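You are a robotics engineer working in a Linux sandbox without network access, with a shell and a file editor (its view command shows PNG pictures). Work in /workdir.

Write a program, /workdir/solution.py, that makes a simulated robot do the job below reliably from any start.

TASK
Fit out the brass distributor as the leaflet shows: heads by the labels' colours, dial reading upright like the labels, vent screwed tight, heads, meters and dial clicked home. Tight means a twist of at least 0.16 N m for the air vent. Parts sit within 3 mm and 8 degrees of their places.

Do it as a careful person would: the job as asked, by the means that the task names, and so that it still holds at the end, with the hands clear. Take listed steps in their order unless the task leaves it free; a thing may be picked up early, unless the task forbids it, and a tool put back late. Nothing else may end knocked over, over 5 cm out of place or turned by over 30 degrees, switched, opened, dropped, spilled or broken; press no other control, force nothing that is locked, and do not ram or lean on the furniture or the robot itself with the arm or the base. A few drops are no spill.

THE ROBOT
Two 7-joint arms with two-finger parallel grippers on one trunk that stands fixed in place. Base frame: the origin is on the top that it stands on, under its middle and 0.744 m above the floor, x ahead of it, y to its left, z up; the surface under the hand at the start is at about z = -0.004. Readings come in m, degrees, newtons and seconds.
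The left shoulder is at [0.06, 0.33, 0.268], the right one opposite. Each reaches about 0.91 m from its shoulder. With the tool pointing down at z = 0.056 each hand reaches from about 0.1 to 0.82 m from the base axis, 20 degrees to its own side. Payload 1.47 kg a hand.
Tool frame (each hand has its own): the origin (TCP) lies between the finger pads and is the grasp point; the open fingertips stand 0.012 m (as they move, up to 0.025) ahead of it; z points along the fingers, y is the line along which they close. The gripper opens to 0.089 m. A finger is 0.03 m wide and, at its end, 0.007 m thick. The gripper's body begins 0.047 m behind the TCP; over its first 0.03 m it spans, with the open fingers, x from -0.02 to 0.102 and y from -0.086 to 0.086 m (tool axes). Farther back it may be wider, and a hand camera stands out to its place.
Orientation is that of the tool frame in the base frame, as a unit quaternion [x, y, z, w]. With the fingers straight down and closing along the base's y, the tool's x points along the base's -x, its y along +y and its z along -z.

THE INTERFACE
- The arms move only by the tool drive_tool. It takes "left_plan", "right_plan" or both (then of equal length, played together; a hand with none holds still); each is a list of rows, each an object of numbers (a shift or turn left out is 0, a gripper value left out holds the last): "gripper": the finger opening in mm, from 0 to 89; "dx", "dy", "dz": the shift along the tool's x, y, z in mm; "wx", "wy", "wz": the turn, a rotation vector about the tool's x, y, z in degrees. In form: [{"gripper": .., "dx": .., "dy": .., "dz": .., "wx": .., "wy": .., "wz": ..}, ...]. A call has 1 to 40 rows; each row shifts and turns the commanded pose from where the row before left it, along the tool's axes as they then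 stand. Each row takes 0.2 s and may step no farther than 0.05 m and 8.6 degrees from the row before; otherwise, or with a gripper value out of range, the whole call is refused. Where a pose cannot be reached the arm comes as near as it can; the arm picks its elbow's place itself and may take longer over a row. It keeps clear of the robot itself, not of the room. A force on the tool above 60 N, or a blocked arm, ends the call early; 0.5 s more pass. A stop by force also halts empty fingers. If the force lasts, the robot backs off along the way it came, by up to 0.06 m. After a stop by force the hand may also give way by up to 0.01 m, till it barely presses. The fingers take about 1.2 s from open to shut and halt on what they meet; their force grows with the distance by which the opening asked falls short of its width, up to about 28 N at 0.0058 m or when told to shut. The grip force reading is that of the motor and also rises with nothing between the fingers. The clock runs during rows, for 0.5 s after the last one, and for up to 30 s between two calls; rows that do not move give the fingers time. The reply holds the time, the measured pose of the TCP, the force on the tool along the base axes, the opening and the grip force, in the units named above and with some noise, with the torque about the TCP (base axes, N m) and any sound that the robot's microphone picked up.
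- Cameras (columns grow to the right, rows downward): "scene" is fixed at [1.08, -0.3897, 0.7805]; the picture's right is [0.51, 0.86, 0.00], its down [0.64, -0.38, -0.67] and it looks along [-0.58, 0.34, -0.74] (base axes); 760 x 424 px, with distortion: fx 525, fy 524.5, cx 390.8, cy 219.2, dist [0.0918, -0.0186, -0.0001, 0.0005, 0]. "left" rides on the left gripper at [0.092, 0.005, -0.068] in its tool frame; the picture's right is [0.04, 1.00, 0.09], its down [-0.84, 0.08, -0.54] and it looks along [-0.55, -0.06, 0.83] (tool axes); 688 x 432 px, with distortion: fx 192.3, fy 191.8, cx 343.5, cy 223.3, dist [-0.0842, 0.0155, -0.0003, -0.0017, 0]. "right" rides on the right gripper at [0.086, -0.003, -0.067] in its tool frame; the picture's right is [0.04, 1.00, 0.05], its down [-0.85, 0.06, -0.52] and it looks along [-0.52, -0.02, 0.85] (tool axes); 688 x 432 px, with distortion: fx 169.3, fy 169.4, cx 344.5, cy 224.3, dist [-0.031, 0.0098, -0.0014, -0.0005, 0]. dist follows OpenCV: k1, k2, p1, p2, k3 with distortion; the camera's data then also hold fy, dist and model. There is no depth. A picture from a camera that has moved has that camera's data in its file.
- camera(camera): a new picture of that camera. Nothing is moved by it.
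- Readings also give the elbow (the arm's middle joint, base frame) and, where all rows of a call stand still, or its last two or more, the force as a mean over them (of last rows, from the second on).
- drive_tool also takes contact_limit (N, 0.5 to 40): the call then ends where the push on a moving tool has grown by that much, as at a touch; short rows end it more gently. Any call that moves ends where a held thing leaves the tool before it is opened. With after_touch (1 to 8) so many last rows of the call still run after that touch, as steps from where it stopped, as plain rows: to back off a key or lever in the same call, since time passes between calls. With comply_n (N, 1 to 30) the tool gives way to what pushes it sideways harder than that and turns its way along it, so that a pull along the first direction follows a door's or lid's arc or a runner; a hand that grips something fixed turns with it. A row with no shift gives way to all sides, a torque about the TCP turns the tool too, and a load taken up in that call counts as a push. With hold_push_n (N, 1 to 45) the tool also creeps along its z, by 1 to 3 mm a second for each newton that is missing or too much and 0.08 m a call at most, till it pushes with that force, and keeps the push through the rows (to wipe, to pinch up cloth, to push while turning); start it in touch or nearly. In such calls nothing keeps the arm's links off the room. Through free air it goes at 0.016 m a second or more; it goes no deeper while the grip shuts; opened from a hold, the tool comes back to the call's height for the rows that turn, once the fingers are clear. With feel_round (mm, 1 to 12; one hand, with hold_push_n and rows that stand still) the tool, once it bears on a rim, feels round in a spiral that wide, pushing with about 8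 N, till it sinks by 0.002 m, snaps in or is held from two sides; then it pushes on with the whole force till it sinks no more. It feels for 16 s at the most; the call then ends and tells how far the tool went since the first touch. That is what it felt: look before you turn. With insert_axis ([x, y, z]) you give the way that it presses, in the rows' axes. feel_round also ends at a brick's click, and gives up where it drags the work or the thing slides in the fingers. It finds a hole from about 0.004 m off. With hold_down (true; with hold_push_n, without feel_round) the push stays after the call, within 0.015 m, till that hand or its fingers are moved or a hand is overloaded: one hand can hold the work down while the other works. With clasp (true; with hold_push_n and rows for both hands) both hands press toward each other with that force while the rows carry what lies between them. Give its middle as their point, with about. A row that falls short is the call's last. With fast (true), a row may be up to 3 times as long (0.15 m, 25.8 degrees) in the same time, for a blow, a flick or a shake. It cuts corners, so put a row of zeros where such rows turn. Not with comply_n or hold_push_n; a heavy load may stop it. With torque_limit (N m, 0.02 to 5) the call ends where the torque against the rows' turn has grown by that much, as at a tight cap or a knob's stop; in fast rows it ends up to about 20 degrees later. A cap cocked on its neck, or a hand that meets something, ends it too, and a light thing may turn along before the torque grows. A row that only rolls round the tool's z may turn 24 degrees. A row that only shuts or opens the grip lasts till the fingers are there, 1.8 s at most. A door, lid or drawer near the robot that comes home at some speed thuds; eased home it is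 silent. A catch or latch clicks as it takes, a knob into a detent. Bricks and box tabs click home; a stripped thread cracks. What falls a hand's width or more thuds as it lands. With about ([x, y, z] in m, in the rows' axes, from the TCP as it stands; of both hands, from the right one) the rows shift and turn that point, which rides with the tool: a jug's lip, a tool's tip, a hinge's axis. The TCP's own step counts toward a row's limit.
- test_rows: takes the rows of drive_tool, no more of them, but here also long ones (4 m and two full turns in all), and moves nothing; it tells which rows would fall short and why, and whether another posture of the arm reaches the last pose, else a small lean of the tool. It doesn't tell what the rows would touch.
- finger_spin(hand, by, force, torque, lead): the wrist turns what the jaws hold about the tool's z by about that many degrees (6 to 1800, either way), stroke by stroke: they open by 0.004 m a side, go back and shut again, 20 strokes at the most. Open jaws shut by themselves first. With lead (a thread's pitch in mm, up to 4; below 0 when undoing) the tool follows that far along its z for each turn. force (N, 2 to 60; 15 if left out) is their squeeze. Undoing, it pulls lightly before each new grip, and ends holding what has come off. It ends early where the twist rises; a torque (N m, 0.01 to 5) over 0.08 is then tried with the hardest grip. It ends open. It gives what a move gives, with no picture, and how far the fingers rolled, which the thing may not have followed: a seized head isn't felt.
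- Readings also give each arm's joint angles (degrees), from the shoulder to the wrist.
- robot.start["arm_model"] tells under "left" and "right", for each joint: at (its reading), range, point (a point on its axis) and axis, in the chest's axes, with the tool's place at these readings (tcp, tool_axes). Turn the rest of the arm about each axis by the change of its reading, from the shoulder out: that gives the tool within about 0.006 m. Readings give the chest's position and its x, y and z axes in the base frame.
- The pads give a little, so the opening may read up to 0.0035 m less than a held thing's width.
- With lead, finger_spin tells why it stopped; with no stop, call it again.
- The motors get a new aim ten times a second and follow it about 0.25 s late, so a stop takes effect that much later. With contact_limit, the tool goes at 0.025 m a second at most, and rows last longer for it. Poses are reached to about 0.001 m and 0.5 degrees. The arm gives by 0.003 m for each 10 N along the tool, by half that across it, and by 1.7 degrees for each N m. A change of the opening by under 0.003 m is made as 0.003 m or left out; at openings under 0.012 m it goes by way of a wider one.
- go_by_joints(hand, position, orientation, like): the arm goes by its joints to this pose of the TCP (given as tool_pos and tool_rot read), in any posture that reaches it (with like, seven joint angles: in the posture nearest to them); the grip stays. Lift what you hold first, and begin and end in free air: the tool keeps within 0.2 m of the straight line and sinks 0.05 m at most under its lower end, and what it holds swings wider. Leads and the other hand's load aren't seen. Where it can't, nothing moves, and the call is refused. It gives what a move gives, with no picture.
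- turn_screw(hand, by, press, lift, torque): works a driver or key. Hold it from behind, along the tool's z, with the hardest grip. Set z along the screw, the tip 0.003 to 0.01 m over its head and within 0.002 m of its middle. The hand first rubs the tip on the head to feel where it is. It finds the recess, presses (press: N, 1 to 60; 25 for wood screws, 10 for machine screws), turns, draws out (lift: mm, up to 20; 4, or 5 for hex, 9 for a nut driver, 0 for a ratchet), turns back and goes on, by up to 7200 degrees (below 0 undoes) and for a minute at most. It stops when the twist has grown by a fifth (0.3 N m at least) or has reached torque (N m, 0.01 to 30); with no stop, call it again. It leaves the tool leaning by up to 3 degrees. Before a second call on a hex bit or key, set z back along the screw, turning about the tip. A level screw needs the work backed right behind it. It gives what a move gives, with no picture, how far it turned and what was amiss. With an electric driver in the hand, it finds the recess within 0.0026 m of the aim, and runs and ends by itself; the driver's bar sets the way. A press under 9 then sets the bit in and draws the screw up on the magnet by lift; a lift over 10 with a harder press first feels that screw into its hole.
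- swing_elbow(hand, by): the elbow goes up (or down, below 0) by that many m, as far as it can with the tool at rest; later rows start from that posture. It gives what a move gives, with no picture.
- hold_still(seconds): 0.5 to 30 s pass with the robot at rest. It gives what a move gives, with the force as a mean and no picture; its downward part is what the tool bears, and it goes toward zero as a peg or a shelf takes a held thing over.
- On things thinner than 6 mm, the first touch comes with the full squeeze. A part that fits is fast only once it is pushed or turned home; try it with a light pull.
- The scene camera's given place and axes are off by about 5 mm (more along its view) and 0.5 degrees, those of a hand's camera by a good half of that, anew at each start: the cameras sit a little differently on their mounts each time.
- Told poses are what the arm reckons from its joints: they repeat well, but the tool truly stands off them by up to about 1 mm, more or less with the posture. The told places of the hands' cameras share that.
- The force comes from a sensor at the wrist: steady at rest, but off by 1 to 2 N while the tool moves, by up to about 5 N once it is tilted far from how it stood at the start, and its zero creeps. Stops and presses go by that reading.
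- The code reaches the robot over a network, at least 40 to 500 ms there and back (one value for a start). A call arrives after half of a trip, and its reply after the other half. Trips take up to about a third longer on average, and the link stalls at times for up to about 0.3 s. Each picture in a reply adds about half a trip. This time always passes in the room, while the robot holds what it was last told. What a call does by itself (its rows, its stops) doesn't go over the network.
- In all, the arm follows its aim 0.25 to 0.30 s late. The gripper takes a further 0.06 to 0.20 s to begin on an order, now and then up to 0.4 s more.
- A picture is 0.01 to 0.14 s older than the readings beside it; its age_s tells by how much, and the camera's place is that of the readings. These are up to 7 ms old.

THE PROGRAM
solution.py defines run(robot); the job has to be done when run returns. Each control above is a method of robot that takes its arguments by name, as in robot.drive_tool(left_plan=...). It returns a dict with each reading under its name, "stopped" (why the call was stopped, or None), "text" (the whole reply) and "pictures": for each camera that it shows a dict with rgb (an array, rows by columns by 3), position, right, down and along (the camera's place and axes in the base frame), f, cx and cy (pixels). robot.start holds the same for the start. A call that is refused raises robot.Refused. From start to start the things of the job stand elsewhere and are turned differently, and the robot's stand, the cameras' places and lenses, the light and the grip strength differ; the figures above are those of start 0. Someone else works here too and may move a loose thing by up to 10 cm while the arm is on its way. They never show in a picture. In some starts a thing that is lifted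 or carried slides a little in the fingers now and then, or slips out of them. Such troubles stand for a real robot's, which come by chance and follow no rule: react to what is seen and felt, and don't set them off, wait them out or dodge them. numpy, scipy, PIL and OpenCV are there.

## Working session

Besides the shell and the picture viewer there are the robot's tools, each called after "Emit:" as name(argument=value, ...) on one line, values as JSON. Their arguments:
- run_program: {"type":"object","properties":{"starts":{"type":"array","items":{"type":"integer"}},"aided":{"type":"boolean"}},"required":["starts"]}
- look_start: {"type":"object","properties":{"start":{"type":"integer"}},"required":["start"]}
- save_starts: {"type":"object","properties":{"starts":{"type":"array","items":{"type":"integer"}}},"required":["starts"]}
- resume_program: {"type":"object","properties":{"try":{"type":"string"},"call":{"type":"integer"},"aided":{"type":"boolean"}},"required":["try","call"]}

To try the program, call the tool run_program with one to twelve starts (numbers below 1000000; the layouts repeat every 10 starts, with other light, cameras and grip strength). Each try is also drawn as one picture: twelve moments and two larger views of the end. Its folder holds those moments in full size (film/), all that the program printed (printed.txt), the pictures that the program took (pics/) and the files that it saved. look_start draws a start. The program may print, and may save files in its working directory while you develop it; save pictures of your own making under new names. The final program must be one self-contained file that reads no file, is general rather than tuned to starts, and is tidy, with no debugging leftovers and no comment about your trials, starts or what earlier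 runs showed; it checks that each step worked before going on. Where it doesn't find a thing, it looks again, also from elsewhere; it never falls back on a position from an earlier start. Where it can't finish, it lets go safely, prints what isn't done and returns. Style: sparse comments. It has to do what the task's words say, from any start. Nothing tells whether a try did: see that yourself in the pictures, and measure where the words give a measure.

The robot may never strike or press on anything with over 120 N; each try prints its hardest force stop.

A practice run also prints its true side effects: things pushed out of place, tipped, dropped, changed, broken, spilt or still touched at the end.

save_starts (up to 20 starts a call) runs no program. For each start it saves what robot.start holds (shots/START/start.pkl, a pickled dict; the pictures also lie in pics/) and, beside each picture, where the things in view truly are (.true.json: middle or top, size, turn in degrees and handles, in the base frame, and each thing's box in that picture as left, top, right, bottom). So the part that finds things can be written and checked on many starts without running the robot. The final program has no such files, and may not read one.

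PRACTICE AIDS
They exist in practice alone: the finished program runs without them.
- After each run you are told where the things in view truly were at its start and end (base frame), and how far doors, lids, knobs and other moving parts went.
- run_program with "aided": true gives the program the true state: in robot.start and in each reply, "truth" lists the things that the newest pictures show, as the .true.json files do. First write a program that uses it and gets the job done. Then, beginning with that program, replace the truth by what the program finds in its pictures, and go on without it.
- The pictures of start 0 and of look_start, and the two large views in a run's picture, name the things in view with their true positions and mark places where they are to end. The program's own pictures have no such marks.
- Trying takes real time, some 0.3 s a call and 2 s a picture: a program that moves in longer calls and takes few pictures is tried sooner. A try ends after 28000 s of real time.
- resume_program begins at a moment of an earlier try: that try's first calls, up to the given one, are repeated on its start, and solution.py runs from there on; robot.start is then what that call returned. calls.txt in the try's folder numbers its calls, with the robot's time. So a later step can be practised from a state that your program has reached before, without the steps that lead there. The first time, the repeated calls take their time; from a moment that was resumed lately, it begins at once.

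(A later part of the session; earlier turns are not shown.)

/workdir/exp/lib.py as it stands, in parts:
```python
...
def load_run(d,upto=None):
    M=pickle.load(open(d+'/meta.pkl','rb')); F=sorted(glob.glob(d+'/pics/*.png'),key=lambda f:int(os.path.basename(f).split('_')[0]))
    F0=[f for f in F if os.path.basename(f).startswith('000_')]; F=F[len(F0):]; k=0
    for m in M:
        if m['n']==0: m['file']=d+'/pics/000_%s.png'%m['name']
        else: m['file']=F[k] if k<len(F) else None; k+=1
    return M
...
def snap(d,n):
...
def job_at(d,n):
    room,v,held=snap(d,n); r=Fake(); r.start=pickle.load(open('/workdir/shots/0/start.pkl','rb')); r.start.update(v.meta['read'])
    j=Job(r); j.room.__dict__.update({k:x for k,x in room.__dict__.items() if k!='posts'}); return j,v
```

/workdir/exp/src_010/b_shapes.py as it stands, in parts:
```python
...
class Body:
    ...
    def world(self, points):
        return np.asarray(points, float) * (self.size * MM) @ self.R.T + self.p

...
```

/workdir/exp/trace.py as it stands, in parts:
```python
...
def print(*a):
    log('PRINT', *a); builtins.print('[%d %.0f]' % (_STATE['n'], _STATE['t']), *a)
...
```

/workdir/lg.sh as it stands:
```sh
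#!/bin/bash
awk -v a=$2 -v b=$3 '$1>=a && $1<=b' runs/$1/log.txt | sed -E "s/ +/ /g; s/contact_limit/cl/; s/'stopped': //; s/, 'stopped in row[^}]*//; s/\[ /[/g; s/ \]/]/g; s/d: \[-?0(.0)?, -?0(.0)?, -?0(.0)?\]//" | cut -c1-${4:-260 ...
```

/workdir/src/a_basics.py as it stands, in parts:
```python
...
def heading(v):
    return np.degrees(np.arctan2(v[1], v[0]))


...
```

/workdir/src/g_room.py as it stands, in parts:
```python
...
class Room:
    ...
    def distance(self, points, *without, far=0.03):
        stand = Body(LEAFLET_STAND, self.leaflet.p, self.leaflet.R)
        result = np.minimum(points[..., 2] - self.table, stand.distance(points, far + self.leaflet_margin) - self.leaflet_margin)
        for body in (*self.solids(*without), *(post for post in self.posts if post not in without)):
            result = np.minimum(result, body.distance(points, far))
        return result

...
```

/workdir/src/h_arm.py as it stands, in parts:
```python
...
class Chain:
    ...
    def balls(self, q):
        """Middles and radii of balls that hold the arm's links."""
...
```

```bash
cd /workdir && ./lg.sh 012_start1 70 110; cat exp/trace.py; cat src/b_shapes.py
```

```text
 70 148.6 go l {q: [12, -4, 3, 149, -31, 40, -60], dq: 2} [416.1 293.3 81.5] F [0.1, 0.1, -0.7] gap 31.3 
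 71 149.6 dt l {} [416.2 293.5 81.5] F [0.0, 0.0, -0.8] gap 31.3 
 72 152.2 dt l {cl: 3.0, d: [11.8, 0.1, 32.9]} [416. 294. 46.3] F [0.1, 0.0, -0.8] gap 31.3 
 73 154.2 dt l {cl: 3.0, d: [15.6, -0.3, 41.9]} [416.4 293.6 41.7] F [0.1, 0.3, 0.6] gap 31.3 {'stopped in row 6 (left hand): TOUCH'}
 74 155.6 dt l {, g: 41} [416.4 293.6 41.6] F [0.2, 0.1, 0.4] gap 40.3 
 75 157.6 dt l {d: [-20.4, -0.2, -56.4]} [415.7 293.5 102.] F [0.1, 0.0, 0.0] gap 40.3 
 75 157.6 LETGO air vent 
 76 159.9 dt l {, g: 80} [415.8 293.5 101.7] F [-0.1, 0.1, -0.1] gap 80.3 
 77 161.6 go l {q: [18, -11, 2, 148, -15, 59, -32], dq: 0} [352.4 277.5 114.6] F [0.1, 0.2, 0.3] gap 80.3 
 78 162.6 dt l {} [352.6 277.8 114.4] F [0.3, 0.2, 0.1] gap 80.3 
 79 162.6 cam left
 80 164.9 go l {q: [14, 4, 0, 131, 5, 65, 11], dq: 0} [404.5 231.8 114.5] F [0.0, 0.1, 0.1] gap 80.3 
 81 165.9 dt l {} [404.2 231.9 114.5] F [0.0, 0.0, 0.0] gap 80.3 
 82 165.9 cam left
 82 165.9 INSPECT air vent 0.71 [417.57 299.85 22.78] ERR [-0.4 -0.1 0.8] tilt 90/90
 83 169.2 go l {q: [16, 0, 3, 147, -42, 47, -48], dq: 4} [417. 296.6 78.] F [0.1, 0.0, 0.2] gap 80.3 
 84 170.2 dt l {} [417. 296.3 77.9] F [0.0, -0.1, 0.1] gap 80.3 
 85 170.2 cam left
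 85 170.2 APPROACH cost 1.2 w 31.66 lean 59 moved [0.05 -0.35 -0.1] 0.68 ERR [-0.4 -0.5 0.7] tilt 90/90
 86 172.5 dt l {, g: 46} [417. 296.4 77.8] F [0.0, 0.0, 0.0] gap 45.6 
 87 175.1 dt l {cl: 3.0, d: [17.5, -0.1, 29.9]} [417.6 296.3 43.6] F [0.1, 0.0, 0.1] gap 45.3 
 88 176.9 dt l {cl: 3.0, d: [3.1, 0.5, 4.5]} [415.9 296. 38.] F [0.2, 0.1, 0.1] gap 45.6 
 89 178.7 dt l {, g: 0} [416.4 295.8 38.4] F [0.6, 0.0, 0.1] gap 31.3 
 90 180.5 dt l {d: [-24.8, 0.0, -43.4]} [416.5 296. 88.5] F [0.2, 0.1, -1.2] gap 31.3 
 91 181.6 go l {q: [16, -5, 4, 146, -38, 51, -49], dq: 0} [417.3 296.1 107.6] F [0.3, -0.1, -1.2] gap 31.3 
 92 185.4 go l {q: [-25, 48, 5, 84, 30, 99, -150], dq: 0} [522.2 361.9 77.2] F [0.0, 0.0, -1.1] gap 31.3 
 93 186.4 dt l {} [522. 361.8 77.2] F [-0.1, 0.1, -1.1] gap 31.3 
 94 189.0 dt l {cl: 3.0, d: [-30.1, -0.0, 17.4]} [522.1 361.8 43.2] F [0.1, 0.0, -0.7] gap 31.3 {'the left upper arm leant on something, up to 4 N': ''}
 95 191.2 dt l {cl: 3.0, d: [-39.6, 0.2, 23.0]} [522.1 361.8 38.2] F [0.0, 0.2, 0.3] gap 31.3 {'stopped in row 7 (left hand): TOUCH', 'the left upper arm leant on something, up to 5 N': ''}
 96 192.7 dt l {, g: 41} [522.2 361.8 38.1] F [0.2, 0.2, -0.1] gap 40.3 
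 97 194.7 dt l {d: [51.9, -0.1, -30.1]} [521.9 362. 98.] F [0.2, 0.3, -0.1] gap 40.3 
 97 194.7 LETGO air vent 
 98 196.6 dt l {, g: 80} [522. 362.1 97.8] F [0.1, 0.0, -0.1] gap 80.3 
 98 196.6 PRINT air vent: the camera can't be brought there
 98 196.6 PRINT air vent: the camera can't be brought there
 98 196.6 PRINT air vent: the camera can't be brought there
 98 196.6 PRINT air vent: the camera can't be brought there
 98 196.6 PRINT air vent: the camera can't be brought there
 98 196.6 PRINT air vent: the arm finds no free way
 98 196.6 PRINT air vent: the arm finds no free way
 98 196.6 PRINT air vent: the arm finds no free way
 98 196.6 PRINT air vent: the arm finds no free way
 98 196.6 PRINT air vent: the arm finds no free way
 98 196.6 PRINT air vent: the arm finds no free way
 98 196.6 PRINT air vent: the arm finds no free way
 98 196.6 PRINT air vent: the arm finds no free way
 98 196.6 PRINT air vent: the arm finds no free way
 98 196.6 PRINT air vent: the arm finds no free way
 98 196.6 PRINT air vent: the arm finds no free way
 98 196.6 PRINT air vent: the arm finds no free way
 98 196.6 PRINT air vent: the arm finds no free way
 98 196.6 PRINT air vent: the arm finds no free way
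 98 196.6 PRINT air vent: the arm finds no free way
 98 196.6 PRINT air vent: the arm finds no free way
 98 196.6 PRINT air vent: the arm finds no free way
 98 196.6 PRINT withdrawing: the arm finds no free way
 98 196.6 PRINT withdrawing: the arm finds no free way
 98 196.6 PRINT withdrawing: the arm finds no free way
 98 196.6 PRINT withdrawing: the arm finds no free way
 98 196.6 PRINT Not done: air vent, flow meter, flow meter, flow meter, valve insert, valve insert, valve insert, red valve head, green valve head, blue valve head, temperature dial, hands clear
 98 196.6 END cpu 46.15 real 246.35 MB 426
import pickle, time, builtins
_LOG = open('log.txt', 'w')
_STATE = dict(t=0.0, n=0, truth={}, pics=0, t0=time.time())
def log(*a):
    with np.printoptions(suppress=True, precision=2, linewidth=200):
        builtins.print('%4d %6.1f' % (_STATE['n'], _STATE['t']), *[round(float(x), 2) if isinstance(x, (float, np.floating)) else x for x in a], file=_LOG, flush=True)
def print(*a):
    log('PRINT', *a); builtins.print('[%d %.0f]' % (_STATE['n'], _STATE['t']), *a)
class Traced:
    def __init__(s, robot):
        s._r = robot; s.start = robot.start; s.Refused = robot.Refused; s._read = {}; s._meta = []
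        s._note(robot.start)
    def _note(s, r):
        s._read.update({a: b for a, b in r.items() if a.startswith(('left_', 'right_'))})
        _STATE['t'] = r.get('time_s', _STATE['t'])
        if r.get('truth'): _STATE['truth'] = r['truth']
        for k, p in (r.get('pictures') or {}).items():
            s._meta.append(dict({a: b for a, b in p.items() if a != 'rgb'}, name=k, n=_STATE['n'], read=dict(s._read), truth=r.get('truth')))
            pickle.dump(s._meta, open('meta.pkl', 'wb'))
    def __getattr__(s, name):
        def f(**k):
            h = k.get('hand') or k.get('camera') or ('left' if 'left_plan' in k else 'right')
            _STATE['n'] += 1
            try: r = getattr(s._r, name)(**k)
            except s.Refused as e:
                log('  ', name, 'REFUSED', e, {a: np.round(b, 3) for a, b in k.items() if a in ('like', 'position')}); raise
            s._note(r)
            if name == 'camera':
                log('   cam', h); return r
            ex = {a: b for a, b in r.items() if not a.startswith(('left_', 'right_', 'chest', 'text', 'truth', 'pictures', 'time_s', 'left joints', 'right joints', 'stopped in', 'stops so')) and b is not None}
            if 'stopped' in ex: ex['stopped'] = ex['stopped'].split('; the comm')[0].replace('the force on the tool changed by as much as was asked', 'TOUCH')
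            o = {a: b for a, b in k.items() if a not in ('left_plan', 'right_plan', 'position', 'orientation', 'like', 'hand')}
            rows = k.get(h + '_plan')
            if rows:
                o['d'] = [round(sum(x.get(a, 0) for x in rows), 1) for a in ('dx', 'dy', 'dz')]
                if 'gripper' in rows[0]: o['g'] = round(rows[0]['gripper'])
            if 'like' in k: o['q'] = np.round(r[h + '_joint angles']).astype(int).tolist(); o['dq'] = int(np.abs(np.array(k['like']) - r[h + '_joint angles']).max())
            log('  ', {'drive_tool': 'dt', 'go_by_joints': 'go'}.get(name, name), h[0], str(o).replace("'", ''), np.array(r[h + '_tool_pos']) * 1000, 'F', r[h + '_ft_force'], 'gap', r[h + '_finger_gap'] * 1000, ex or '')
            return r
        return f
# ---------------------------------------------------------------- shapes (in mm)

class Box:
    def __init__(self, x, y, z, spacing=8):
        low, high = np.array([x, y, z], float).T
        self.middle, self.half = (low + high) / 2, (high - low) / 2
        points, tangents = [], []
        for k in range(3):
            count = int(2 * self.half[k] / spacing)
            spans = [(high[j],) if self.half[j] < 2 else (low[j], high[j]) for j in range(3)]
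            spans[k] = np.linspace(low[k], high[k], count + 2)[1:-1]
            points.append(grid(*spans))
            tangents.append(np.tile(np.eye(3)[k], (len(points[-1]), 1)))
        self.points, self.tangents = np.vstack(points), np.vstack(tangents)

    def distance(self, x, far):
        d = np.abs(x - self.middle) - self.half
        return np.minimum(norm(np.maximum(d, 0)) + np.minimum(d.max(-1), 0), far)

    def edges(self, eye):
        return self.points, self.tangents, np.ones(len(self.points), bool)


class Lathe:
    """A turned shape. Profile rows: height, radius, whether a line shows there, paint up to the next row."""

    def __init__(self, profile, at=(0, 0), spacing=2.5):
        self.z, self.r, self.lined = np.array([row[:3] for row in profile], float).T
        self.offset = np.array([*at, 0.0])
        self.length, self.radius = self.z.max(), self.r.max()
        self.middle = self.offset + UP * (self.z[0] + self.length) / 2
        self.half = np.array([self.radius, self.radius, (self.length - self.z[0]) / 2])
        dz, dr = np.diff(self.z), np.diff(self.r)
        size = np.hypot(dz, dr)
        self.nr, self.nz = dz / size, -dr / size
        rings = [(i, a) for i in range(1, len(self.z) - 1)
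                 for a in np.linspace(0, 2 * np.pi, max(8, round(6.3 * self.r[i] / spacing)), endpoint=False)]
        self.ring = np.array([i for i, _ in rings])
        self.ring_out = np.array([(np.cos(a), np.sin(a), 0) for _, a in rings])
        sides = [(i, t) for i in range(len(dz)) if dz[i] > 2
                 for t in np.linspace(0, 1, 2 * max(1, round(size[i] / spacing)) + 1)[1::2]]
        self.side = np.array([i for i, _ in sides])
        along = np.array([t for _, t in sides])
        self.side_z = self.z[self.side] + along * dz[self.side]
        self.side_r = self.r[self.side] + along * dr[self.side]
        self.drums = [(self.z[i], self.z[i + 1], (self.r[i] + self.r[i + 1]) / 2) for i in np.flatnonzero(dz > 0)]
        self.dabs = [(row[3], self.z[i] + t * dz[i], self.r[i] + t * dr[i], self.nr[i], self.nz[i])
                     for i, row in enumerate(profile[:-1]) if row[3]
                     for t in np.linspace(0, 1, 2 * max(1, round(size[i] / 6)) + 1)[1::2]]

    def radius_at(self, z):
        return np.interp(z, self.z[1:-1], self.r[1:-1])

    def distance(self, x, far):
        x = x - self.offset
        r, z = np.hypot(x[..., 0], x[..., 1]), x[..., 2]
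        best = far
        for low, high, radius in self.drums:
            a, b = r - radius, np.maximum(low - z, z - high)
            inside = np.maximum(a, np.maximum(self.z[0] - z, z - self.length))
            best = np.minimum(best, np.where((a < 0) & (b <= 0), inside, np.hypot(np.maximum(a, 0), np.maximum(b, 0))))
        return best

    def edges(self, eye):
        eye = eye - self.offset
        i, out = self.ring, self.ring_out
        ring = out * self.r[i, None] + UP * self.z[i, None]
        ray = eye - ring
        outward = np.sum(ray * out, 1)
        below, above = (self.nr[k] * outward + self.nz[k] * ray[:, 2] > 0 for k in (i - 1, i))
        points, tangents = [ring], [out[:, [1, 0, 2]] * (-1, 1, 0)]
        shown = [(below != above) | (below & (self.lined[i] > 0))]
        nr, nz = self.nr[self.side], self.nz[self.side]
        cosine = (self.side_r - nz / nr * (eye[2] - self.side_z)) / (np.hypot(*eye[:2]) + 1e-9)
        for sign in (-1, 1):
            a = np.arctan2(eye[1], eye[0]) + sign * np.arccos(np.clip(cosine, -1, 1))
            out = np.stack([np.cos(a), np.sin(a), 0 * a], 1)
            points.append(out * self.side_r[:, None] + UP * self.side_z[:, None])
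            tangents.append(UP * nr[:, None] - out * nz[:, None])
            shown.append(np.abs(cosine) < 0.9)
        return np.vstack(points) + self.offset, np.vstack(tangents), np.concatenate(shown)


class Union:
    def __init__(self, *members):
        self.members = members
        low, high = np.min([m.middle - m.half for m in members], 0), np.max([m.middle + m.half for m in members], 0)
        self.middle, self.half = (low + high) / 2, (high - low) / 2

    def distance(self, x, far):
        return functools.reduce(np.minimum, (near_distance(m, x, far) for m in self.members))

    def relief(self):
        cells = grid(*(np.arange(-half - 2, half + 3) + middle for middle, half in zip(self.middle[:2], self.half[:2])))
        heights = np.full(len(cells), -100, np.float32)
        for member in self.members:
            top = member.middle[2] + member.half[2]
            under = near_distance(member, cells + (top - 0.1) * UP, 1) < 0
            heights[under] = np.maximum(heights[under], top)
        return cells[0, :2], heights.reshape(len(np.unique(cells[:, 0])), -1).T.copy()

    def height(self, x):
        corner, heights = self.relief
        return sample(heights, x[..., :2] - corner, cv2.INTER_NEAREST)

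    def edges(self, eye):
        return [np.concatenate(column) for column in zip(*(m.edges(eye) for m in self.members))]


def near_distance(shape, x, far):
    """The signed distance of points from a shape, worked out only up to far."""
    result = np.full(len(x), float(far))
    near = np.flatnonzero(np.abs(x[:, 0] - shape.middle[0]) < shape.half[0] + far)
    for k in (2, 1):
        near = near[np.abs(x[near, k] - shape.middle[k]) < shape.half[k] + far]
    if len(near):
        result[near] = shape.distance(x[near], far)
    return result


def tube(at, low, high, outer, inner):
    bore = [(high, inner, 1, None)] if inner else []
    return Lathe([(low, 0, 0, None), (low, outer, 1, None), (high, outer, 1, None), *bore, (high, 0, 0)], at, 3.5)


class Body:
    """A shape at a place: position and axes in the base frame, and its size against the nominal one."""

    def __init__(self, shape, p, R, size=1.0):
        self.shape, self.p, self.R, self.size = shape, np.array(p, float), R, size

    def local(self, points):
        return (points - self.p) @ self.R / (self.size * MM)

    def world(self, points):
        return np.asarray(points, float) * (self.size * MM) @ self.R.T + self.p

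    def nudge(self, motion, pivot):
        spin = rotation(motion[3:])
        self.p, self.R = pivot + motion[:3] + spin @ (self.p - pivot), spin @ self.R

    def at(self, p, R):
        twin = copy.copy(self)
        twin.p, twin.R = np.array(p, float), R
        return twin

    def distance(self, points, far=0.1):
        scale = self.size * MM
        return near_distance(self.shape, self.local(points.reshape(-1, 3)), far / scale).reshape(points.shape[:-1]) * scale

    def hides(self, points, eye):
        steps = np.array([1.5, 3, 5, 8, 12, 17, 23, 30, 40, 52, 66, 85, 110]) * MM
        probes = points[:, None] + unit(eye - points)[:, None] * steps[:, None]
        return self.distance(probes, 0).min(1) < -0.3 * MM

    def outline(self, eye, others=(), shows=None):
        points, tangents, keep = self.shape.edges(self.local(eye))
        points, tangents = self.world(points), tangents @ self.R.T
        if shows:
            keep = keep & shows(points)
        keep = np.flatnonzero(keep)
        for body in (self, *others):
            keep = keep[~body.hides(points[keep], eye)]
        return points[keep], tangents[keep]
```

View /workdir/runs/012_start1/film.png

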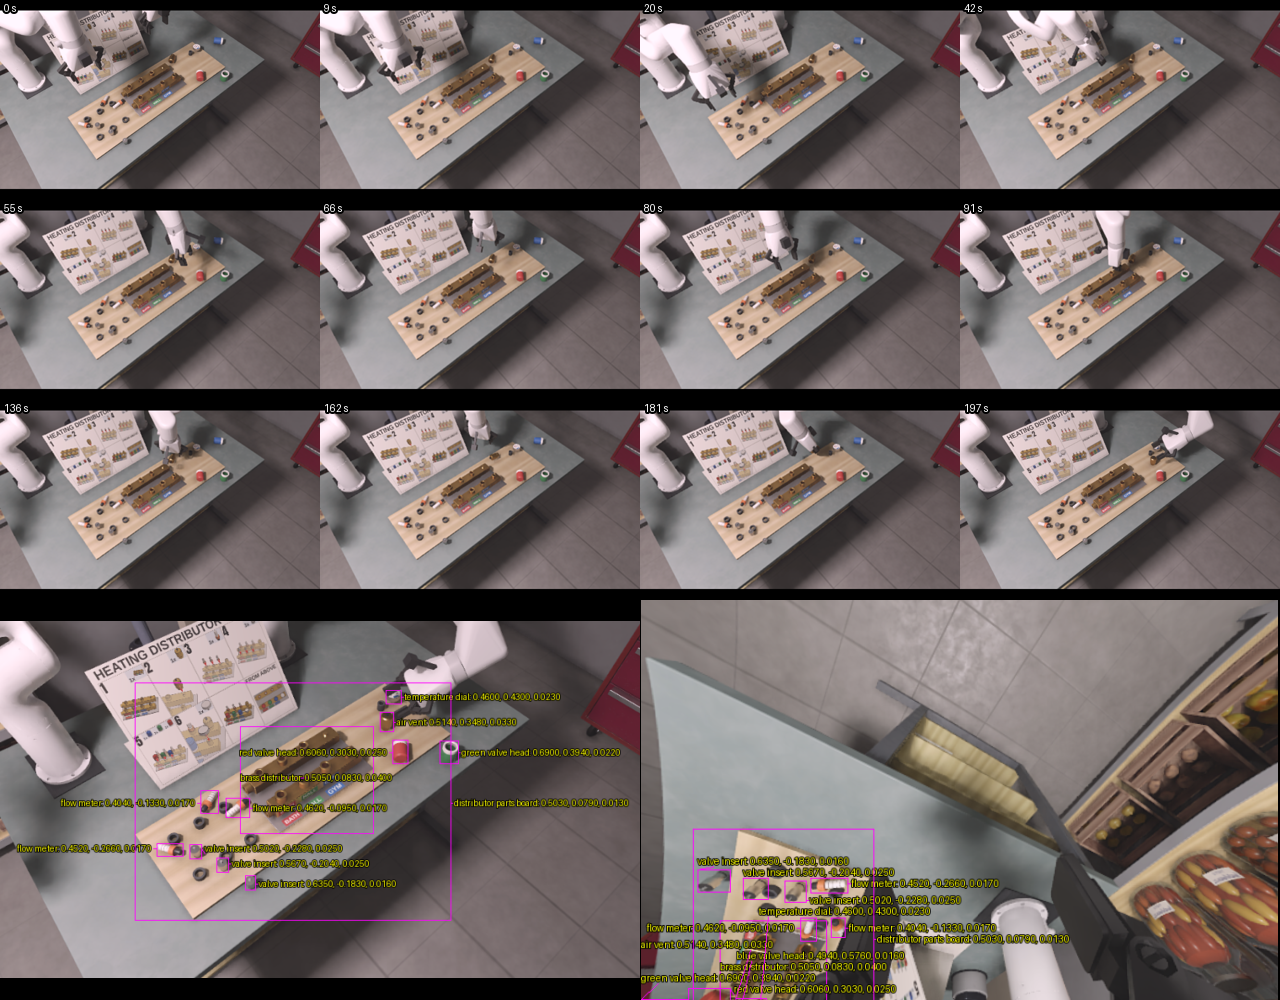

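```bash
cd /workdir && export OMP_NUM_THREADS=1 OPENBLAS_NUM_THREADS=1 && cat > exp/t19.py <<'E'
exec(open('/workdir/exp/lib.py').read())
j,v=job_at('012_start1',85)
h=j.hands[0]; room=j.room
print('leaflet corners',room.leaflet.world([(-210,297,0),(210,297,0),(-210,0,0),(210,0,0)]))
for m in (0.008,0.014):
  room.leaflet_margin=m
  for q in ([-25,48,5,84,30,99,-150],np.degrees(h.PARKED),[16,-5,4,146,-38,51,-49],[0,20,0,90,0,70,0],[27.9, 5.5, 10.2, 94.4, -1.0, 80.3, -141.8]):
    q=np.radians(q)[None]; mid,rad=h.chain.balls(q)
    print(np.degrees(q).round(), ((room.distance(mid,h.column,far=0.2)-rad)*1000).round())
print(h.chain.points, h.chain.axes, np.degrees(h.chain.at))
E
python3 exp/t19.py; grep -h "leant" runs/012_start*/log.txt | sed -E 's/ +/ /g' | cut -c1-220 | head -40
```

```text
leaflet corners [[ 0.132 -0.203  0.26 ]
 [ 0.143  0.217  0.262]
 [ 0.282 -0.205  0.004]
 [ 0.293  0.214  0.005]]
[[ -25.   48.    5.   84.   30.   99. -150.]] [[109. 125. 105. 130. 140. 135. 120. 115. 115. 141. 121.  18. 159.  28. 128.  81. 134.]]
[[ 20. -25. -57. 128. -20.  68.  30.]] [[130. 125. 105. 130. 140. 135. 120. 115. 115. 142. 145.  44. 151.  74. 133. 132. 138.]]
[[ 16.  -5.   4. 146. -38.  51. -49.]] [[130. 125. 105. 130. 140. 135. 120. 115. 115. 142. 145.  39. 153.  61. 125. 114. 138.]]
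[[ 0. 20.  0. 90.  0. 70.  0.]] [[104. 125. 105. 130. 140. 135. 120. 115. 115. 142. 145.  24. 158.  36. 119.  81. 126.]]
[[  28.    6.   10.   94.   -1.   80. -142.]] [[117. 125. 105. 130. 140. 135. 120. 115. 115. 142. 145.  53. 146.  60. 111. 105. 127.]]
[[ -25.   48.    5.   84.   30.   99. -150.]] [[103. 125. 105. 130. 140. 135. 120. 115. 115. 141. 121.  12. 153.  22. 122.  75. 128.]]
[[ 20. -25. -57. 128. -20.  68.  30.]] [[130. 125. 105. 130. 140. 135. 120. 115. 115. 142. 145.  38. 145.  68. 127. 126. 138.]]
[[ 16.  -5.   4. 146. -38.  51. -49.]] [[126. 125. 105. 130. 140. 135. 120. 111. 115. 142. 145.  33. 147.  55. 119. 108. 138.]]
[[ 0. 20.  0. 90.  0. 70.  0.]] [[ 98. 125. 105. 130. 140. 135. 120. 115. 115. 142. 145.  18. 152.  30. 113.  75. 120.]]
[[  28.    6.   10.   94.   -1.   80. -142.]] [[111. 125. 105. 130. 140. 135. 120. 115. 115. 142. 145.  47. 140.  54. 105.  99. 121.]]
[[0.06  0.33  0.268]
 [0.06  0.33  0.268]
 [0.085 0.317 0.56 ]
 [0.126 0.285 0.555]
 [0.402 0.069 0.573]
 [0.402 0.069 0.573]
 [0.462 0.022 0.476]
 [0.462 0.022 0.326]] [[ 0.     0.    -1.   ]
 [ 0.467  0.884  0.   ]
 [-0.085  0.045 -0.995]
 [ 0.616  0.788 -0.017]
 [-0.775  0.609  0.17 ]
 [ 0.618  0.786 -0.001]
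 [ 0.002 -0.001  1.   ]] [  27.85    5.49   10.22   94.38   -0.96   80.31 -141.82]
 94 189.0 dt l {contact_limit: 3.0, d: [-30.1, -0.0, 17.4]} [522.1 361.8 43.2] F [0.1, 0.0, -0.7] gap 31.3 {'the left upper arm leant on something, up to 4 N': ''}
 95 191.2 dt l {contact_limit: 3.0, d: [-39.6, 0.2, 23.0]} [522.1 361.8 38.2] F [0.0, 0.2, 0.3] gap 31.3 {'stopped': 'stopped in row 7 (left hand): TOUCH', 'the left upper arm leant on something, up to 5 N': ''}
 663 1387.4 go l {q: [-11, 20, 4, 122, 44, 60, 43], dq: 0} [507.2 262.9 77.1] F [2.1, 0.3, -2.1] gap 80.3 {'the left upper arm leant on something, up to 6 N': ''}
```

```bash
cd /workdir && export OMP_NUM_THREADS=1 OPENBLAS_NUM_THREADS=1 && cat exp/t13.py; python3 exp/t13.py 012; cat > exp/t19.py <<'E'
exec(open('/workdir/exp/lib.py').read())
for d in sorted(glob.glob('/workdir/runs/012_*')):
    M=load_run(d)
    t=[t for m in M for t in (m['truth'] or []) if 'leaf' in t['name']]
    print(d,t[0],t[-1]['centre'])
    if os.path.exists(d+'/snap.pkl'):
        room,v,_=snap(os.path.basename(d),60)
        print('   est',room.leaflet.world((0,148.5,0)),heading(room.leaflet.R[:,0]),room.leaflet.size, room.leaflet.world([(-210,297,0),(210,297,0)]).ravel())
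E
python3 exp/t19.py; cat src/e_vision.py
```

```text
exec(open('/workdir/exp/lib.py').read())
import re
for d in sorted(glob.glob('runs/%s*'%sys.argv[1])):
    d=d[5:]
    try: j,v=job_at(d,60)
    except Exception as e: continue
    T=[(m['n'],t) for m in load_run('runs/'+d) for t in m['truth'] or [] if 'leaflet' in t['name']]
    L=j.room.leaflet; G=[]
    for l in open('runs/'+d+'/log.txt'):
        m=re.search(r'(\d+) .*go (.) \{q: \[(.*?)\]',l)
        if m: G.append((int(m[1]),m[2],np.array(m[3].split(','),float)))
    for (n0,a),(n1,b) in zip(T,T[1:]):
        if norm(np.subtract(a['centre'],b['centre']))>0.0015:
            print(d,n0,n1,np.subtract(b['centre'],a['centre'])*1000,b['yaw']-a['yaw'])
            for n,s,q in G:
                if n0<n<=n1:
                    h=j.hands[s=='r']; _,_,J,A=h.chain.forward(np.radians(q)[None]); J,A=J[0],A[0]
                    c=L.world((210*h.side,297,0))-J[0]; u=unit(J[2]-J[0]); f=np.cross(A[1],u)
                    print('    ',n,s,q,np.round(np.array([c@u,c@A[1],c@f])*1000),'room %.0f'%(h.link_room(np.radians(q)[None],0.08)[0]*1000))
012_start38 662 665 [ 4. -2.  0.] -1.0
     663 l [-11.  20.   4. 122.  44.  60.  43.] [  -7. -121.   19.] room 15
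/workdir/runs/012_start1 {'name': 'distributor leaflet', 'centre': [0.196, 0.017, 0.13], 'size': [0.42, 0.193, 0.265], 'yaw': 89.0, 'tilt': 0, 'foot_top_z': [-0.002, 0.263]} [0.196, 0.017, 0.13]
   est [0.212 0.006 0.133] 88.50268176991267 1.0 [ 0.132 -0.203  0.26   0.143  0.217  0.262]
/workdir/runs/012_start33 {'name': 'distributor leaflet', 'centre': [0.195, 0.045, 0.123], 'size': [0.42, 0.193, 0.265], 'yaw': 84.0, 'tilt': 0, 'foot_top_z': [-0.01, 0.256]} [0.195, 0.045, 0.123]
   est [0.217 0.047 0.134] 84.5964129054403 1.0 [ 0.122 -0.155  0.262  0.162  0.263  0.262]
/workdir/runs/012_start38 {'name': 'distributor leaflet', 'centre': [0.196, 0.013, 0.126], 'size': [0.42, 0.193, 0.265], 'yaw': 103.0, 'tilt': 0, 'foot_top_z': [-0.007, 0.258]} [0.2, 0.011, 0.126]
   est [0.216 0.025 0.125] 102.76787889675508 1.0 [ 0.191 -0.196  0.254  0.098  0.214  0.255]
/workdir/runs/012_start44 {'name': 'distributor leaflet', 'centre': [0.256, 0.254, 0.131], 'size': [0.42, 0.193, 0.265], 'yaw': 57.0, 'tilt': 0, 'foot_top_z': [-0.001, 0.264]} [0.256, 0.254, 0.131]
   est [0.277 0.242 0.13 ] 57.24134847872896 1.0 [0.101 0.106 0.259 0.328 0.459 0.257]
/workdir/runs/012_start47 {'name': 'distributor leaflet', 'centre': [0.17, -0.027, 0.125], 'size': [0.42, 0.193, 0.265], 'yaw': 105.0, 'tilt': 0, 'foot_top_z': [-0.008, 0.257]} [0.17, -0.027, 0.125]
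   est [ 0.196 -0.024  0.137] 104.76092440244364 1.0 [ 0.179 -0.246  0.265  0.072  0.16   0.268]
/workdir/runs/012_start5 {'name': 'distributor leaflet', 'centre': [0.222, -0.162, 0.123], 'size': [0.42, 0.193, 0.265], 'yaw': 103.0, 'tilt': 0, 'foot_top_z': [-0.01, 0.255]} [0.222, -0.162, 0.123]
/workdir/runs/012_start6 {'name': 'distributor leaflet', 'centre': [0.184, -0.015, 0.125], 'size': [0.42, 0.193, 0.265], 'yaw': 91.0, 'tilt': 0, 'foot_top_z': [-0.008, 0.258]} [0.184, -0.015, 0.125]
   est [ 0.209 -0.015  0.137] 91.63186537224072 1.0 [ 0.141 -0.226  0.266  0.129  0.194  0.264]
# ---------------------------------------------------------------- pictures

TONES = np.array([[1 / 3, 1.2, 0.6], [1 / 3, -1.2, 0.6], [1 / 3, 0, -1.2]], np.float32)
WOOD = np.array([0.80, 0.75, 0.66], np.float32)
HUES = {"red": (0, 22, 0.33), "orange": (24, 20, 0.3), "brass": (44, 20, 0.29), "green": (136, 45, 0.2), "blue": (215, 40, 0.24)}
PAINTS = (*HUES, "white", "steel", "black", "busy")


class View:
    """One picture. mount is the camera's correction (shift, turn), shared by all of its pictures."""

    def __init__(self, name, picture, mount):
        self.name, self.mount = name, mount
        self.position = np.array(picture["position"], float)
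        self.frame = rotation(rotvec(np.array([picture[k] for k in ("right", "down", "along")], float).T))
        self.f, self.fy = float(picture["f"]), float(picture.get("fy", picture["f"]))
        self.cx, self.cy = float(picture["cx"]), float(picture["cy"])
        self.dist = [float(k) for k in picture.get("dist", np.zeros(5))]
        self.rgb = cv2.GaussianBlur(np.asarray(picture["rgb"], np.float32), (0, 0), 0.6)
        self.free = np.zeros(self.rgb.shape[:2], np.uint8)
        self.free[4:-4, 4:-4] = 1
        self.maps, self.wood = {}, 240 * WOOD
        self.settle(np.zeros(3))

    def settle(self, shift):
        self.shift, self.eye = shift, self.position + self.frame @ self.mount[:3] + shift
        self.axes = self.frame @ rotation(self.mount[3:])

    def project(self, points):
        c = (points - self.eye.astype(points.dtype)) @ self.axes.astype(points.dtype)
        depth = np.maximum(c[..., 2], 1e-4)
        x, y = c[..., 0] / depth, c[..., 1] / depth
        r2 = x * x + y * y
        k1, k2, p1, p2, k3 = self.dist
        capped = np.minimum(r2, 3.5)
        radial, fade = 1 + capped * (k1 + capped * (k2 + capped * k3)), capped / (r2 + 1e-9)
        u = x * radial + fade * (2 * p1 * x * y + p2 * (r2 + 2 * x * x))
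        v = y * radial + fade * (p1 * (r2 + 2 * y * y) + 2 * p2 * x * y)
        pixels = np.stack([u * self.f + self.cx, v * self.fy + self.cy], -1)
        pixels[r2 > 3.5] = -1000
        return pixels

    def pixel_size(self, points):
        return np.maximum((points - self.eye) @ self.axes[:, 2], 0.7 * norm(points - self.eye)) / self.f

    def cover(self, points, border=9):
        """Leaves the convex hull of these points out of account."""
        pixels = self.project(points)
        pixels = pixels[pixels[:, 0] > -999].astype(np.int32)
        if len(pixels) > 2:
            hull = cv2.convexHull(pixels)
            cv2.fillConvexPoly(self.free, hull, 0)
            cv2.polylines(self.free, [hull], True, 0, border)

    def shows(self, points):
        return sample(self.free, self.project(points), cv2.INTER_NEAREST) > 0

    def lines(self, spread):
        """For each of eight directions, how clearly an edge runs within spread pixels of each pixel."""
        if "lines" not in self.maps:
            tones = self.rgb @ TONES
            gx, gy = (cv2.Sobel(tones, cv2.CV_32F, *order, scale=1 / 8) for order in ((1, 0), (0, 1)))
            xx, yy, xy = (gx * gx).sum(2), (gy * gy).sum(2), (gx * gy).sum(2)
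            energy, angle = xx + yy, np.arctan2(2 * xy, xx - yy) / 2
            pixels = np.moveaxis(np.indices(energy.shape, np.float32)[::-1], 0, -1)
            across = np.dstack([np.cos(angle), np.sin(angle)])
            ridge = energy >= 0.95 * np.maximum(sample(energy, pixels + across), sample(energy, pixels - across))
            faint = (0.022 * tones[..., 0] + 0.6) ** 2 + 4 * np.median(energy)
            strength = 255 * ridge * energy ** 2 / (energy ** 2 + faint ** 2)
            self.maps["lines"] = [(strength * np.maximum(np.cos(2 * angle - k * np.pi / 4), 0) ** 2).astype(np.uint8)
                                  for k in range(8)]
        if spread not in self.maps:
            layers = wider = self.maps["lines"]
            for k in range(1, spread + 1):
                element = cv2.getStructuringElement(cv2.MORPH_CROSS if k % 2 else cv2.MORPH_RECT, (3, 3))
                wider = [cv2.dilate(layer, element) for layer in wider]
                layers = [cv2.max(a, cv2.convertScaleAbs(b, alpha=1 - (k / (spread + 1)) ** 2)) for a, b in zip(layers, wider)]
            self.maps[spread] = np.array(layers)
        return self.maps[spread]

    def paints(self):
        """How much each pixel looks like each paint, judged against the colour of the board."""
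        if "paints" not in self.maps:
            red, green, blue = cv2.split(np.log(self.rgb * (WOOD / self.wood) + 0.04))
            a, b, light = red - (green + blue) / 2, 0.866 * (green - blue), (red + green + blue) / 3
            hue, chroma = np.degrees(np.arctan2(b, a)), np.hypot(a, b)
            layers = [ramp(np.abs(wrap(hue - middle)), span, 0.6 * span) * ramp(chroma, 0.75 * least, 1.25 * least)
                      for middle, span, least in HUES.values()]
            busy = np.mean([cv2.dilate(layer, np.ones((15, 15))) for layer in self.lines(1)], 0, np.float32) / 255
            layers += [ramp(chroma, 0.17, 0.08) * ramp(light, -1.1, -0.6), ramp(chroma, 0.13, 0.05),
                       ramp(light, -0.6, -1.05), ramp(busy, 0.3, 0.8)]
            self.maps["paints"] = (255 * np.array(layers)).astype(np.uint8)
        return self.maps["paints"]

    def tally(self, maps, layers, points):
        """Sums the maps over each row of points, each point in its own layer, and counts the points seen."""
        height, width = self.free.shape
        pixels = (self.project(points) + 0.5).astype(np.int32)
        index = pixels[..., 1].clip(0, height - 1) * width + pixels[..., 0].clip(0, width - 1)
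        seen = self.free.take(index)
        return (maps.take(index + layers * height * width) * seen).sum(1) / 255, seen.sum(1)

    def tint(self, weights):
        return np.log(self.rgb + 8) @ np.array(weights, np.float32)


def sample(image, pixels, mode=cv2.INTER_LINEAR):
    flat = pixels.reshape(-1, 2)
    padded = np.zeros((len(flat) // 512 * 512 + 512, 2), np.float32)
    padded[:len(flat)] = flat
    values = cv2.remap(image, padded.reshape(-1, 512, 2), None, mode, borderMode=cv2.BORDER_REPLICATE)
    return values.reshape(-1, *image.shape[2:])[:len(flat)].reshape(*pixels.shape[:-1], *image.shape[2:])


class EdgeMatch:
    """The edges that a picture shows within about reach (mm) of a body's outline."""

    def __init__(self, body, view, reach, others=()):
        points, tangents = body.outline(view.eye, others, view.shows)
        pixels = view.project(points)
        slopes = np.stack([(view.project(points + 1e-5 * e) - pixels) / 1e-5 for e in np.eye(3)], -1).clip(-2e4, 2e4)
        normals = unit(np.einsum("nij,nj->ni", slopes, tangents))[:, ::-1] * (1, -1)
        width = np.clip(reach * MM / view.pixel_size(points), min(0.8 * reach, 1.0), 9)[:, None]
        steps = np.arange(-round(6 * width.max(initial=0)) - 4, round(6 * width.max(initial=0)) + 5) / 2
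        profile = sample(view.rgb, pixels[:, None] + normals[:, None] * steps[:, None], cv2.INTER_CUBIC) @ TONES
        rise = norm(profile[:, 2:] - profile[:, :-2])
        before, here, after = rise[:, :-2], rise[:, 1:-1], rise[:, 2:]
        offsets = steps[2:-2] + np.clip(0.25 * (before - after) / np.minimum(before - 2 * here + after, -1e-6), -1, 1)
        strength = ((here > before) & (here >= after)) * here ** 2 / (here ** 2 + (0.05 * profile[:, 2:-2, 0] + 1.3) ** 2)
        strength = strength * np.exp(-0.5 * (offsets / (1.5 * width)) ** 2)
        self.points, self.pixels, self.support = points, pixels, strength.max(1)
        self.slopes = np.einsum("ni,nij->nj", normals, slopes)
        self.offsets = offsets[np.arange(len(points)), strength.argmax(1)]
        self.weights = self.support / (1 + (self.offsets / width[:, 0]) ** 2) / np.maximum(width[:, 0], 1) ** 2

    def motion_slopes(self, pivot):
        return np.hstack([self.slopes, np.cross(self.points - pivot, self.slopes)])


def leeway(across, up, tilt, yaw):
    """The likely error of a pose, in mm and degrees, as columns of shifts and turns."""
    return np.diag([across * MM, across * MM, up * MM, *np.radians([tilt, tilt, yaw])])


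def refine(body, views, freedom, reaches, others=(), pivot=(0, 0, 0)):
    """Moves the body onto the edges seen and returns the share of its outline that they bear out."""
    spent, support = np.zeros(freedom.shape[1]), np.zeros(0)
    for reach in reaches:
        middle = body.world(pivot)
        matches = [EdgeMatch(body, view, reach, others) for view in views]
        J = np.vstack([m.motion_slopes(middle) for m in matches]) @ freedom
        weights, offsets, support = (np.concatenate([getattr(m, k) for m in matches])
                                     for k in ("weights", "offsets", "support"))
        step = np.linalg.solve(J.T @ (J * weights[:, None]) + np.eye(len(spent)), J.T @ (weights * offsets) - spent)
        spent += step
        body.nudge(freedom @ step, middle)
    return support.sum() / (len(support) + 5)


def carried(body, points, ps, Rs):
    """Where points of the body would lie in each of these poses."""
    return (((points - body.p) @ body.R).astype(np.float32) @ np.swapaxes(Rs, -1, -2).astype(np.float32)
            + ps[:, None].astype(np.float32))


def edge_agreement(body, views, ps, Rs, slack, others=(), most=300):
    """How well edges within slack (mm) bear out each of many poses near the body's own."""
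    total, seen = 0, 1e-9
    for view in views:
        points, tangents = body.outline(view.eye, others)
        points, tangents = (a[::len(points) // most + 1] for a in (points, tangents))
        run = view.project(points + 1e-4 * tangents) - view.project(points)
        layers = np.round(np.arctan2(run[:, 0], -run[:, 1]) * 8 / np.pi).astype(int) % 8
        fineness = MM / view.pixel_size(body.p)
        found, count = view.tally(view.lines(int(np.clip(round(slack * fineness), 1, 5))), layers, carried(body, points, ps, Rs))
        total, seen = total + fineness * found, seen + fineness * (0.85 * count + 0.15 * len(points))
    return total / seen


def shake(body, views, freedom, slacks, others=(), tries=1200):
    """Moves the body to the best of many poses around it, in narrowing rounds."""
    draws = np.random.default_rng(0).normal(size=(len(slacks), tries, freedom.shape[1]))
    draws[:, 0] = 0
    for k, slack in enumerate(slacks):
        motions = draws[k] @ freedom.T * 0.5 ** k
        ps, Rs = body.p + motions[:, :3], rotation(motions[:, 3:]) @ body.R
        scores = edge_agreement(body, views, ps, Rs, slack, others)
        body.p, body.R = ps[scores.argmax()], Rs[scores.argmax()]
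    return scores.max()


def adjust(bodies, freedoms, views, rounds):
    """Fits the bodies' poses, their common size and the cameras' mounts together.

    Each round gives the reach for edges and how far a single picture may stand off its told place, in mm.
    """
    names = sorted({view.name for view in views})
    mounts = [next(view.mount for view in views if view.name == name) for name in names]
    mount_error, size_error = np.array([0.002, 0.002, 0.004, 0.005, 0.005, 0.005]), 0.05
    first_mount = 1 + 6 * len(bodies)
    first_view = first_mount + 6 * len(names)
    for reach, stray in rounds:
        g = -np.concatenate([np.zeros(first_mount), *[mount / mount_error for mount in mounts],
                             *[view.shift / (stray * MM) for view in views]])
        H = np.eye(len(g))
        for (i, view), (k, body) in itertools.product(enumerate(views), enumerate(bodies)):
            match = EdgeMatch(body, view, reach, [other for other in bodies if other is not body])
            J = np.zeros((len(match.points), len(g)))
            J[:, 0] = np.sum(match.slopes * (match.points - body.p), 1) * size_error
            J[:, 1 + 6 * k:][:, :6] = match.motion_slopes(body.p) @ freedoms[k]
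            J[:, first_mount + 6 * names.index(view.name):][:, :6] = (
                -match.motion_slopes(view.eye) @ np.kron(np.eye(2), view.axes) * mount_error)
            J[:, first_view + 3 * i:][:, :3] = -match.slopes * stray * MM
            H, g = H + J.T @ (J * match.weights[:, None]), g + J.T @ (match.weights * match.offsets)
        step = np.linalg.solve(H, g)
        for k, body in enumerate(bodies):
            body.size *= 1 + step[0] * size_error
            body.nudge(freedoms[k] @ step[1 + 6 * k:][:6], body.p)
        for k, mount in enumerate(mounts):
            mount += step[first_mount + 6 * k:][:6] * mount_error
        for i, view in enumerate(views):
            view.settle(view.shift + step[first_view + 3 * i:][:3] * stray * MM)


def peaks(scores, features, apart, count):
    """Indices of the best scores whose features lie apart from each other."""
    scores, chosen = scores.copy(), []
    while len(chosen) < count and np.isfinite(scores).any():
        chosen.append(int(scores.argmax()))
        scores[norm(features - features[chosen[-1]]) < apart] = -np.inf
    return chosen


def sweep(views, images, inside, outside, places, yaws, enough, count):
    """Flat poses at which the images are higher at the inside points than at the outside ones."""
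    scores = np.zeros((len(yaws), len(places)))
    for k, yaw in enumerate(yaws):
        points = (np.stack([inside, outside]) * MM @ turn(UP, yaw).T + places[:, None, None]).astype(np.float32)
        total, seen = 0, 0.5 * len(inside)
        for view, image in zip(views, images):
            pixels = view.project(points)
            values, valid = sample(image, pixels), sample(view.free, pixels, cv2.INTER_NEAREST).min(1)
            total = total + (np.clip((values[:, 0] - values[:, 1]) / enough, -1, 1) * valid).sum(1)
            seen = seen + valid.sum(1)
        scores[k] = total / seen
    poses = np.array([(*place, 0.15 * np.cos(a), 0.15 * np.sin(a)) for a in np.radians(yaws) for place in places])
    return [(scores.flat[i], poses[i, :3], turn(UP, heading(poses[i, 3:])))
            for i in peaks(scores.ravel(), poses, 0.035, count)]


def border(half_x, half_y, inset, counts):
    xs, ys = (np.linspace(-0.88, 0.88, n) * half for n, half in zip(counts, (half_x, half_y)))
    return np.vstack([grid(xs, (inset - half_y, half_y - inset)), grid((inset - half_x, half_x - inset), ys)])


def best_fit(candidates, views, freedom, slacks, others=()):
    """Of (score, body) pairs, the body that the edges bear out best after fitting."""
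    return max(candidates, key=lambda pair: 0.5 * pair[0] + shake(pair[1], views, freedom, slacks, others))[1]


def find_distributor(views, size, height):
    xs = np.linspace(-108, 108, 7)
    inside = np.vstack([grid(xs, (FRONT - 6, FRONT + 6, BACK - 6, BACK + 6), (36,)), grid((-108, 108), (FRONT, BACK) * 3, (36,))])
    outside = np.vstack([grid(xs, (FRONT - 40, 9, 9, BACK + 40), (30,)), grid((-160, 142), (FRONT, BACK) * 3, (30,))])
    places = grid(np.arange(0.3, 0.72, 0.014), np.arange(-0.3, 0.3, 0.014), (height,))
    found = sweep(views, [view.tint((1, 0, -1)) for view in views], inside * size, outside * size, places,
                  np.arange(0, 180, 5), 0.5, 2)
    candidates = []
    for score, p, R in found:
        body = Body(DISTRIBUTOR, p, R, size)
        candidates += [(score, body), (score, Body(DISTRIBUTOR, body.world((-6, FRONT + BACK, 0)), R @ turn(UP, 180), size))]
    return best_fit(candidates, views, leeway(9, 3, 0, 3.5), (6, 4, 3))


def find_board(views, distributor):
    places = grid(np.arange(0.3, 0.72, 0.016), np.arange(-0.3, 0.3, 0.016), (distributor.p[2],))
    inside, outside = (border(*BOARD_HALF * distributor.size, inset, (12, 7)) for inset in (14, -14))
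    found = sweep(views, [view.tint((1.5, -0.5, -0.8)) for view in views], inside, outside, places,
                  np.arange(0, 180, 2.5), 0.3, 2)
    candidates = [(score, Body(BOARD, p, R @ turn(UP, flip), distributor.size)) for score, p, R in found for flip in (0, 180)]
    return best_fit(candidates, views, leeway(9, 3, 0, 2), (10, 7, 5), [distributor])


def find_leaflet(views, table):
    places = grid(np.arange(0.1, 0.46, 0.016), np.arange(-0.4, 0.4, 0.016), (table + 0.008,))
    inside, outside = ((border(210, 148, inset, (10, 8)) + (0, 148, 0)) @ LEAFLET_LEAN.T for inset in (14, -14))
    images = [cv2.morphologyEx(view.tint((2, -1, 0)), cv2.MORPH_CLOSE, np.ones((7, 7))) for view in views]
    found = sweep(views, images, inside, outside, places, np.arange(30, 151, 4), 0.3, 4)
    candidates = [(score, Body(LEAFLET, p, R @ LEAFLET_LEAN)) for score, p, R in found]
    return best_fit(candidates, views, leeway(12, 4, 0.3, 3), (10, 6, 4))


def calibrate(distributor, board, close, wide):
    """Fits distributor, board and hand cameras to close pictures of the one and wide pictures of the other."""
    for view in close:
        twin = copy.copy(distributor)
        shake(twin, [view], leeway(7, 9, 0.4, 0.8), (5, 4, 2, 1), tries=2500)
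        view.settle(view.shift + distributor.world((0, 0, BAR_TOP)) - twin.world((0, 0, BAR_TOP)))
    adjust([distributor], [leeway(9, 9, 1, 2)], close, [(2, 5), (2, 5), (1.5, 5), (1.5, 2), (1.5, 1), (1, 0.4)])
    board.size, board.p[2] = distributor.size, distributor.p[2]
    shake(board, wide, leeway(6, 1, 0, 0.8), (7, 4, 2), [distributor])
    adjust([distributor, board], [leeway(5, 5, 1, 2), leeway(5, 5, 0, 2)], close + wide,
           [(2.5, 0.4), (1.5, 0.4), (1, 0.4), (1, 0.4)])
    return min(EdgeMatch(distributor, view, 1).support.mean() for view in close)
```

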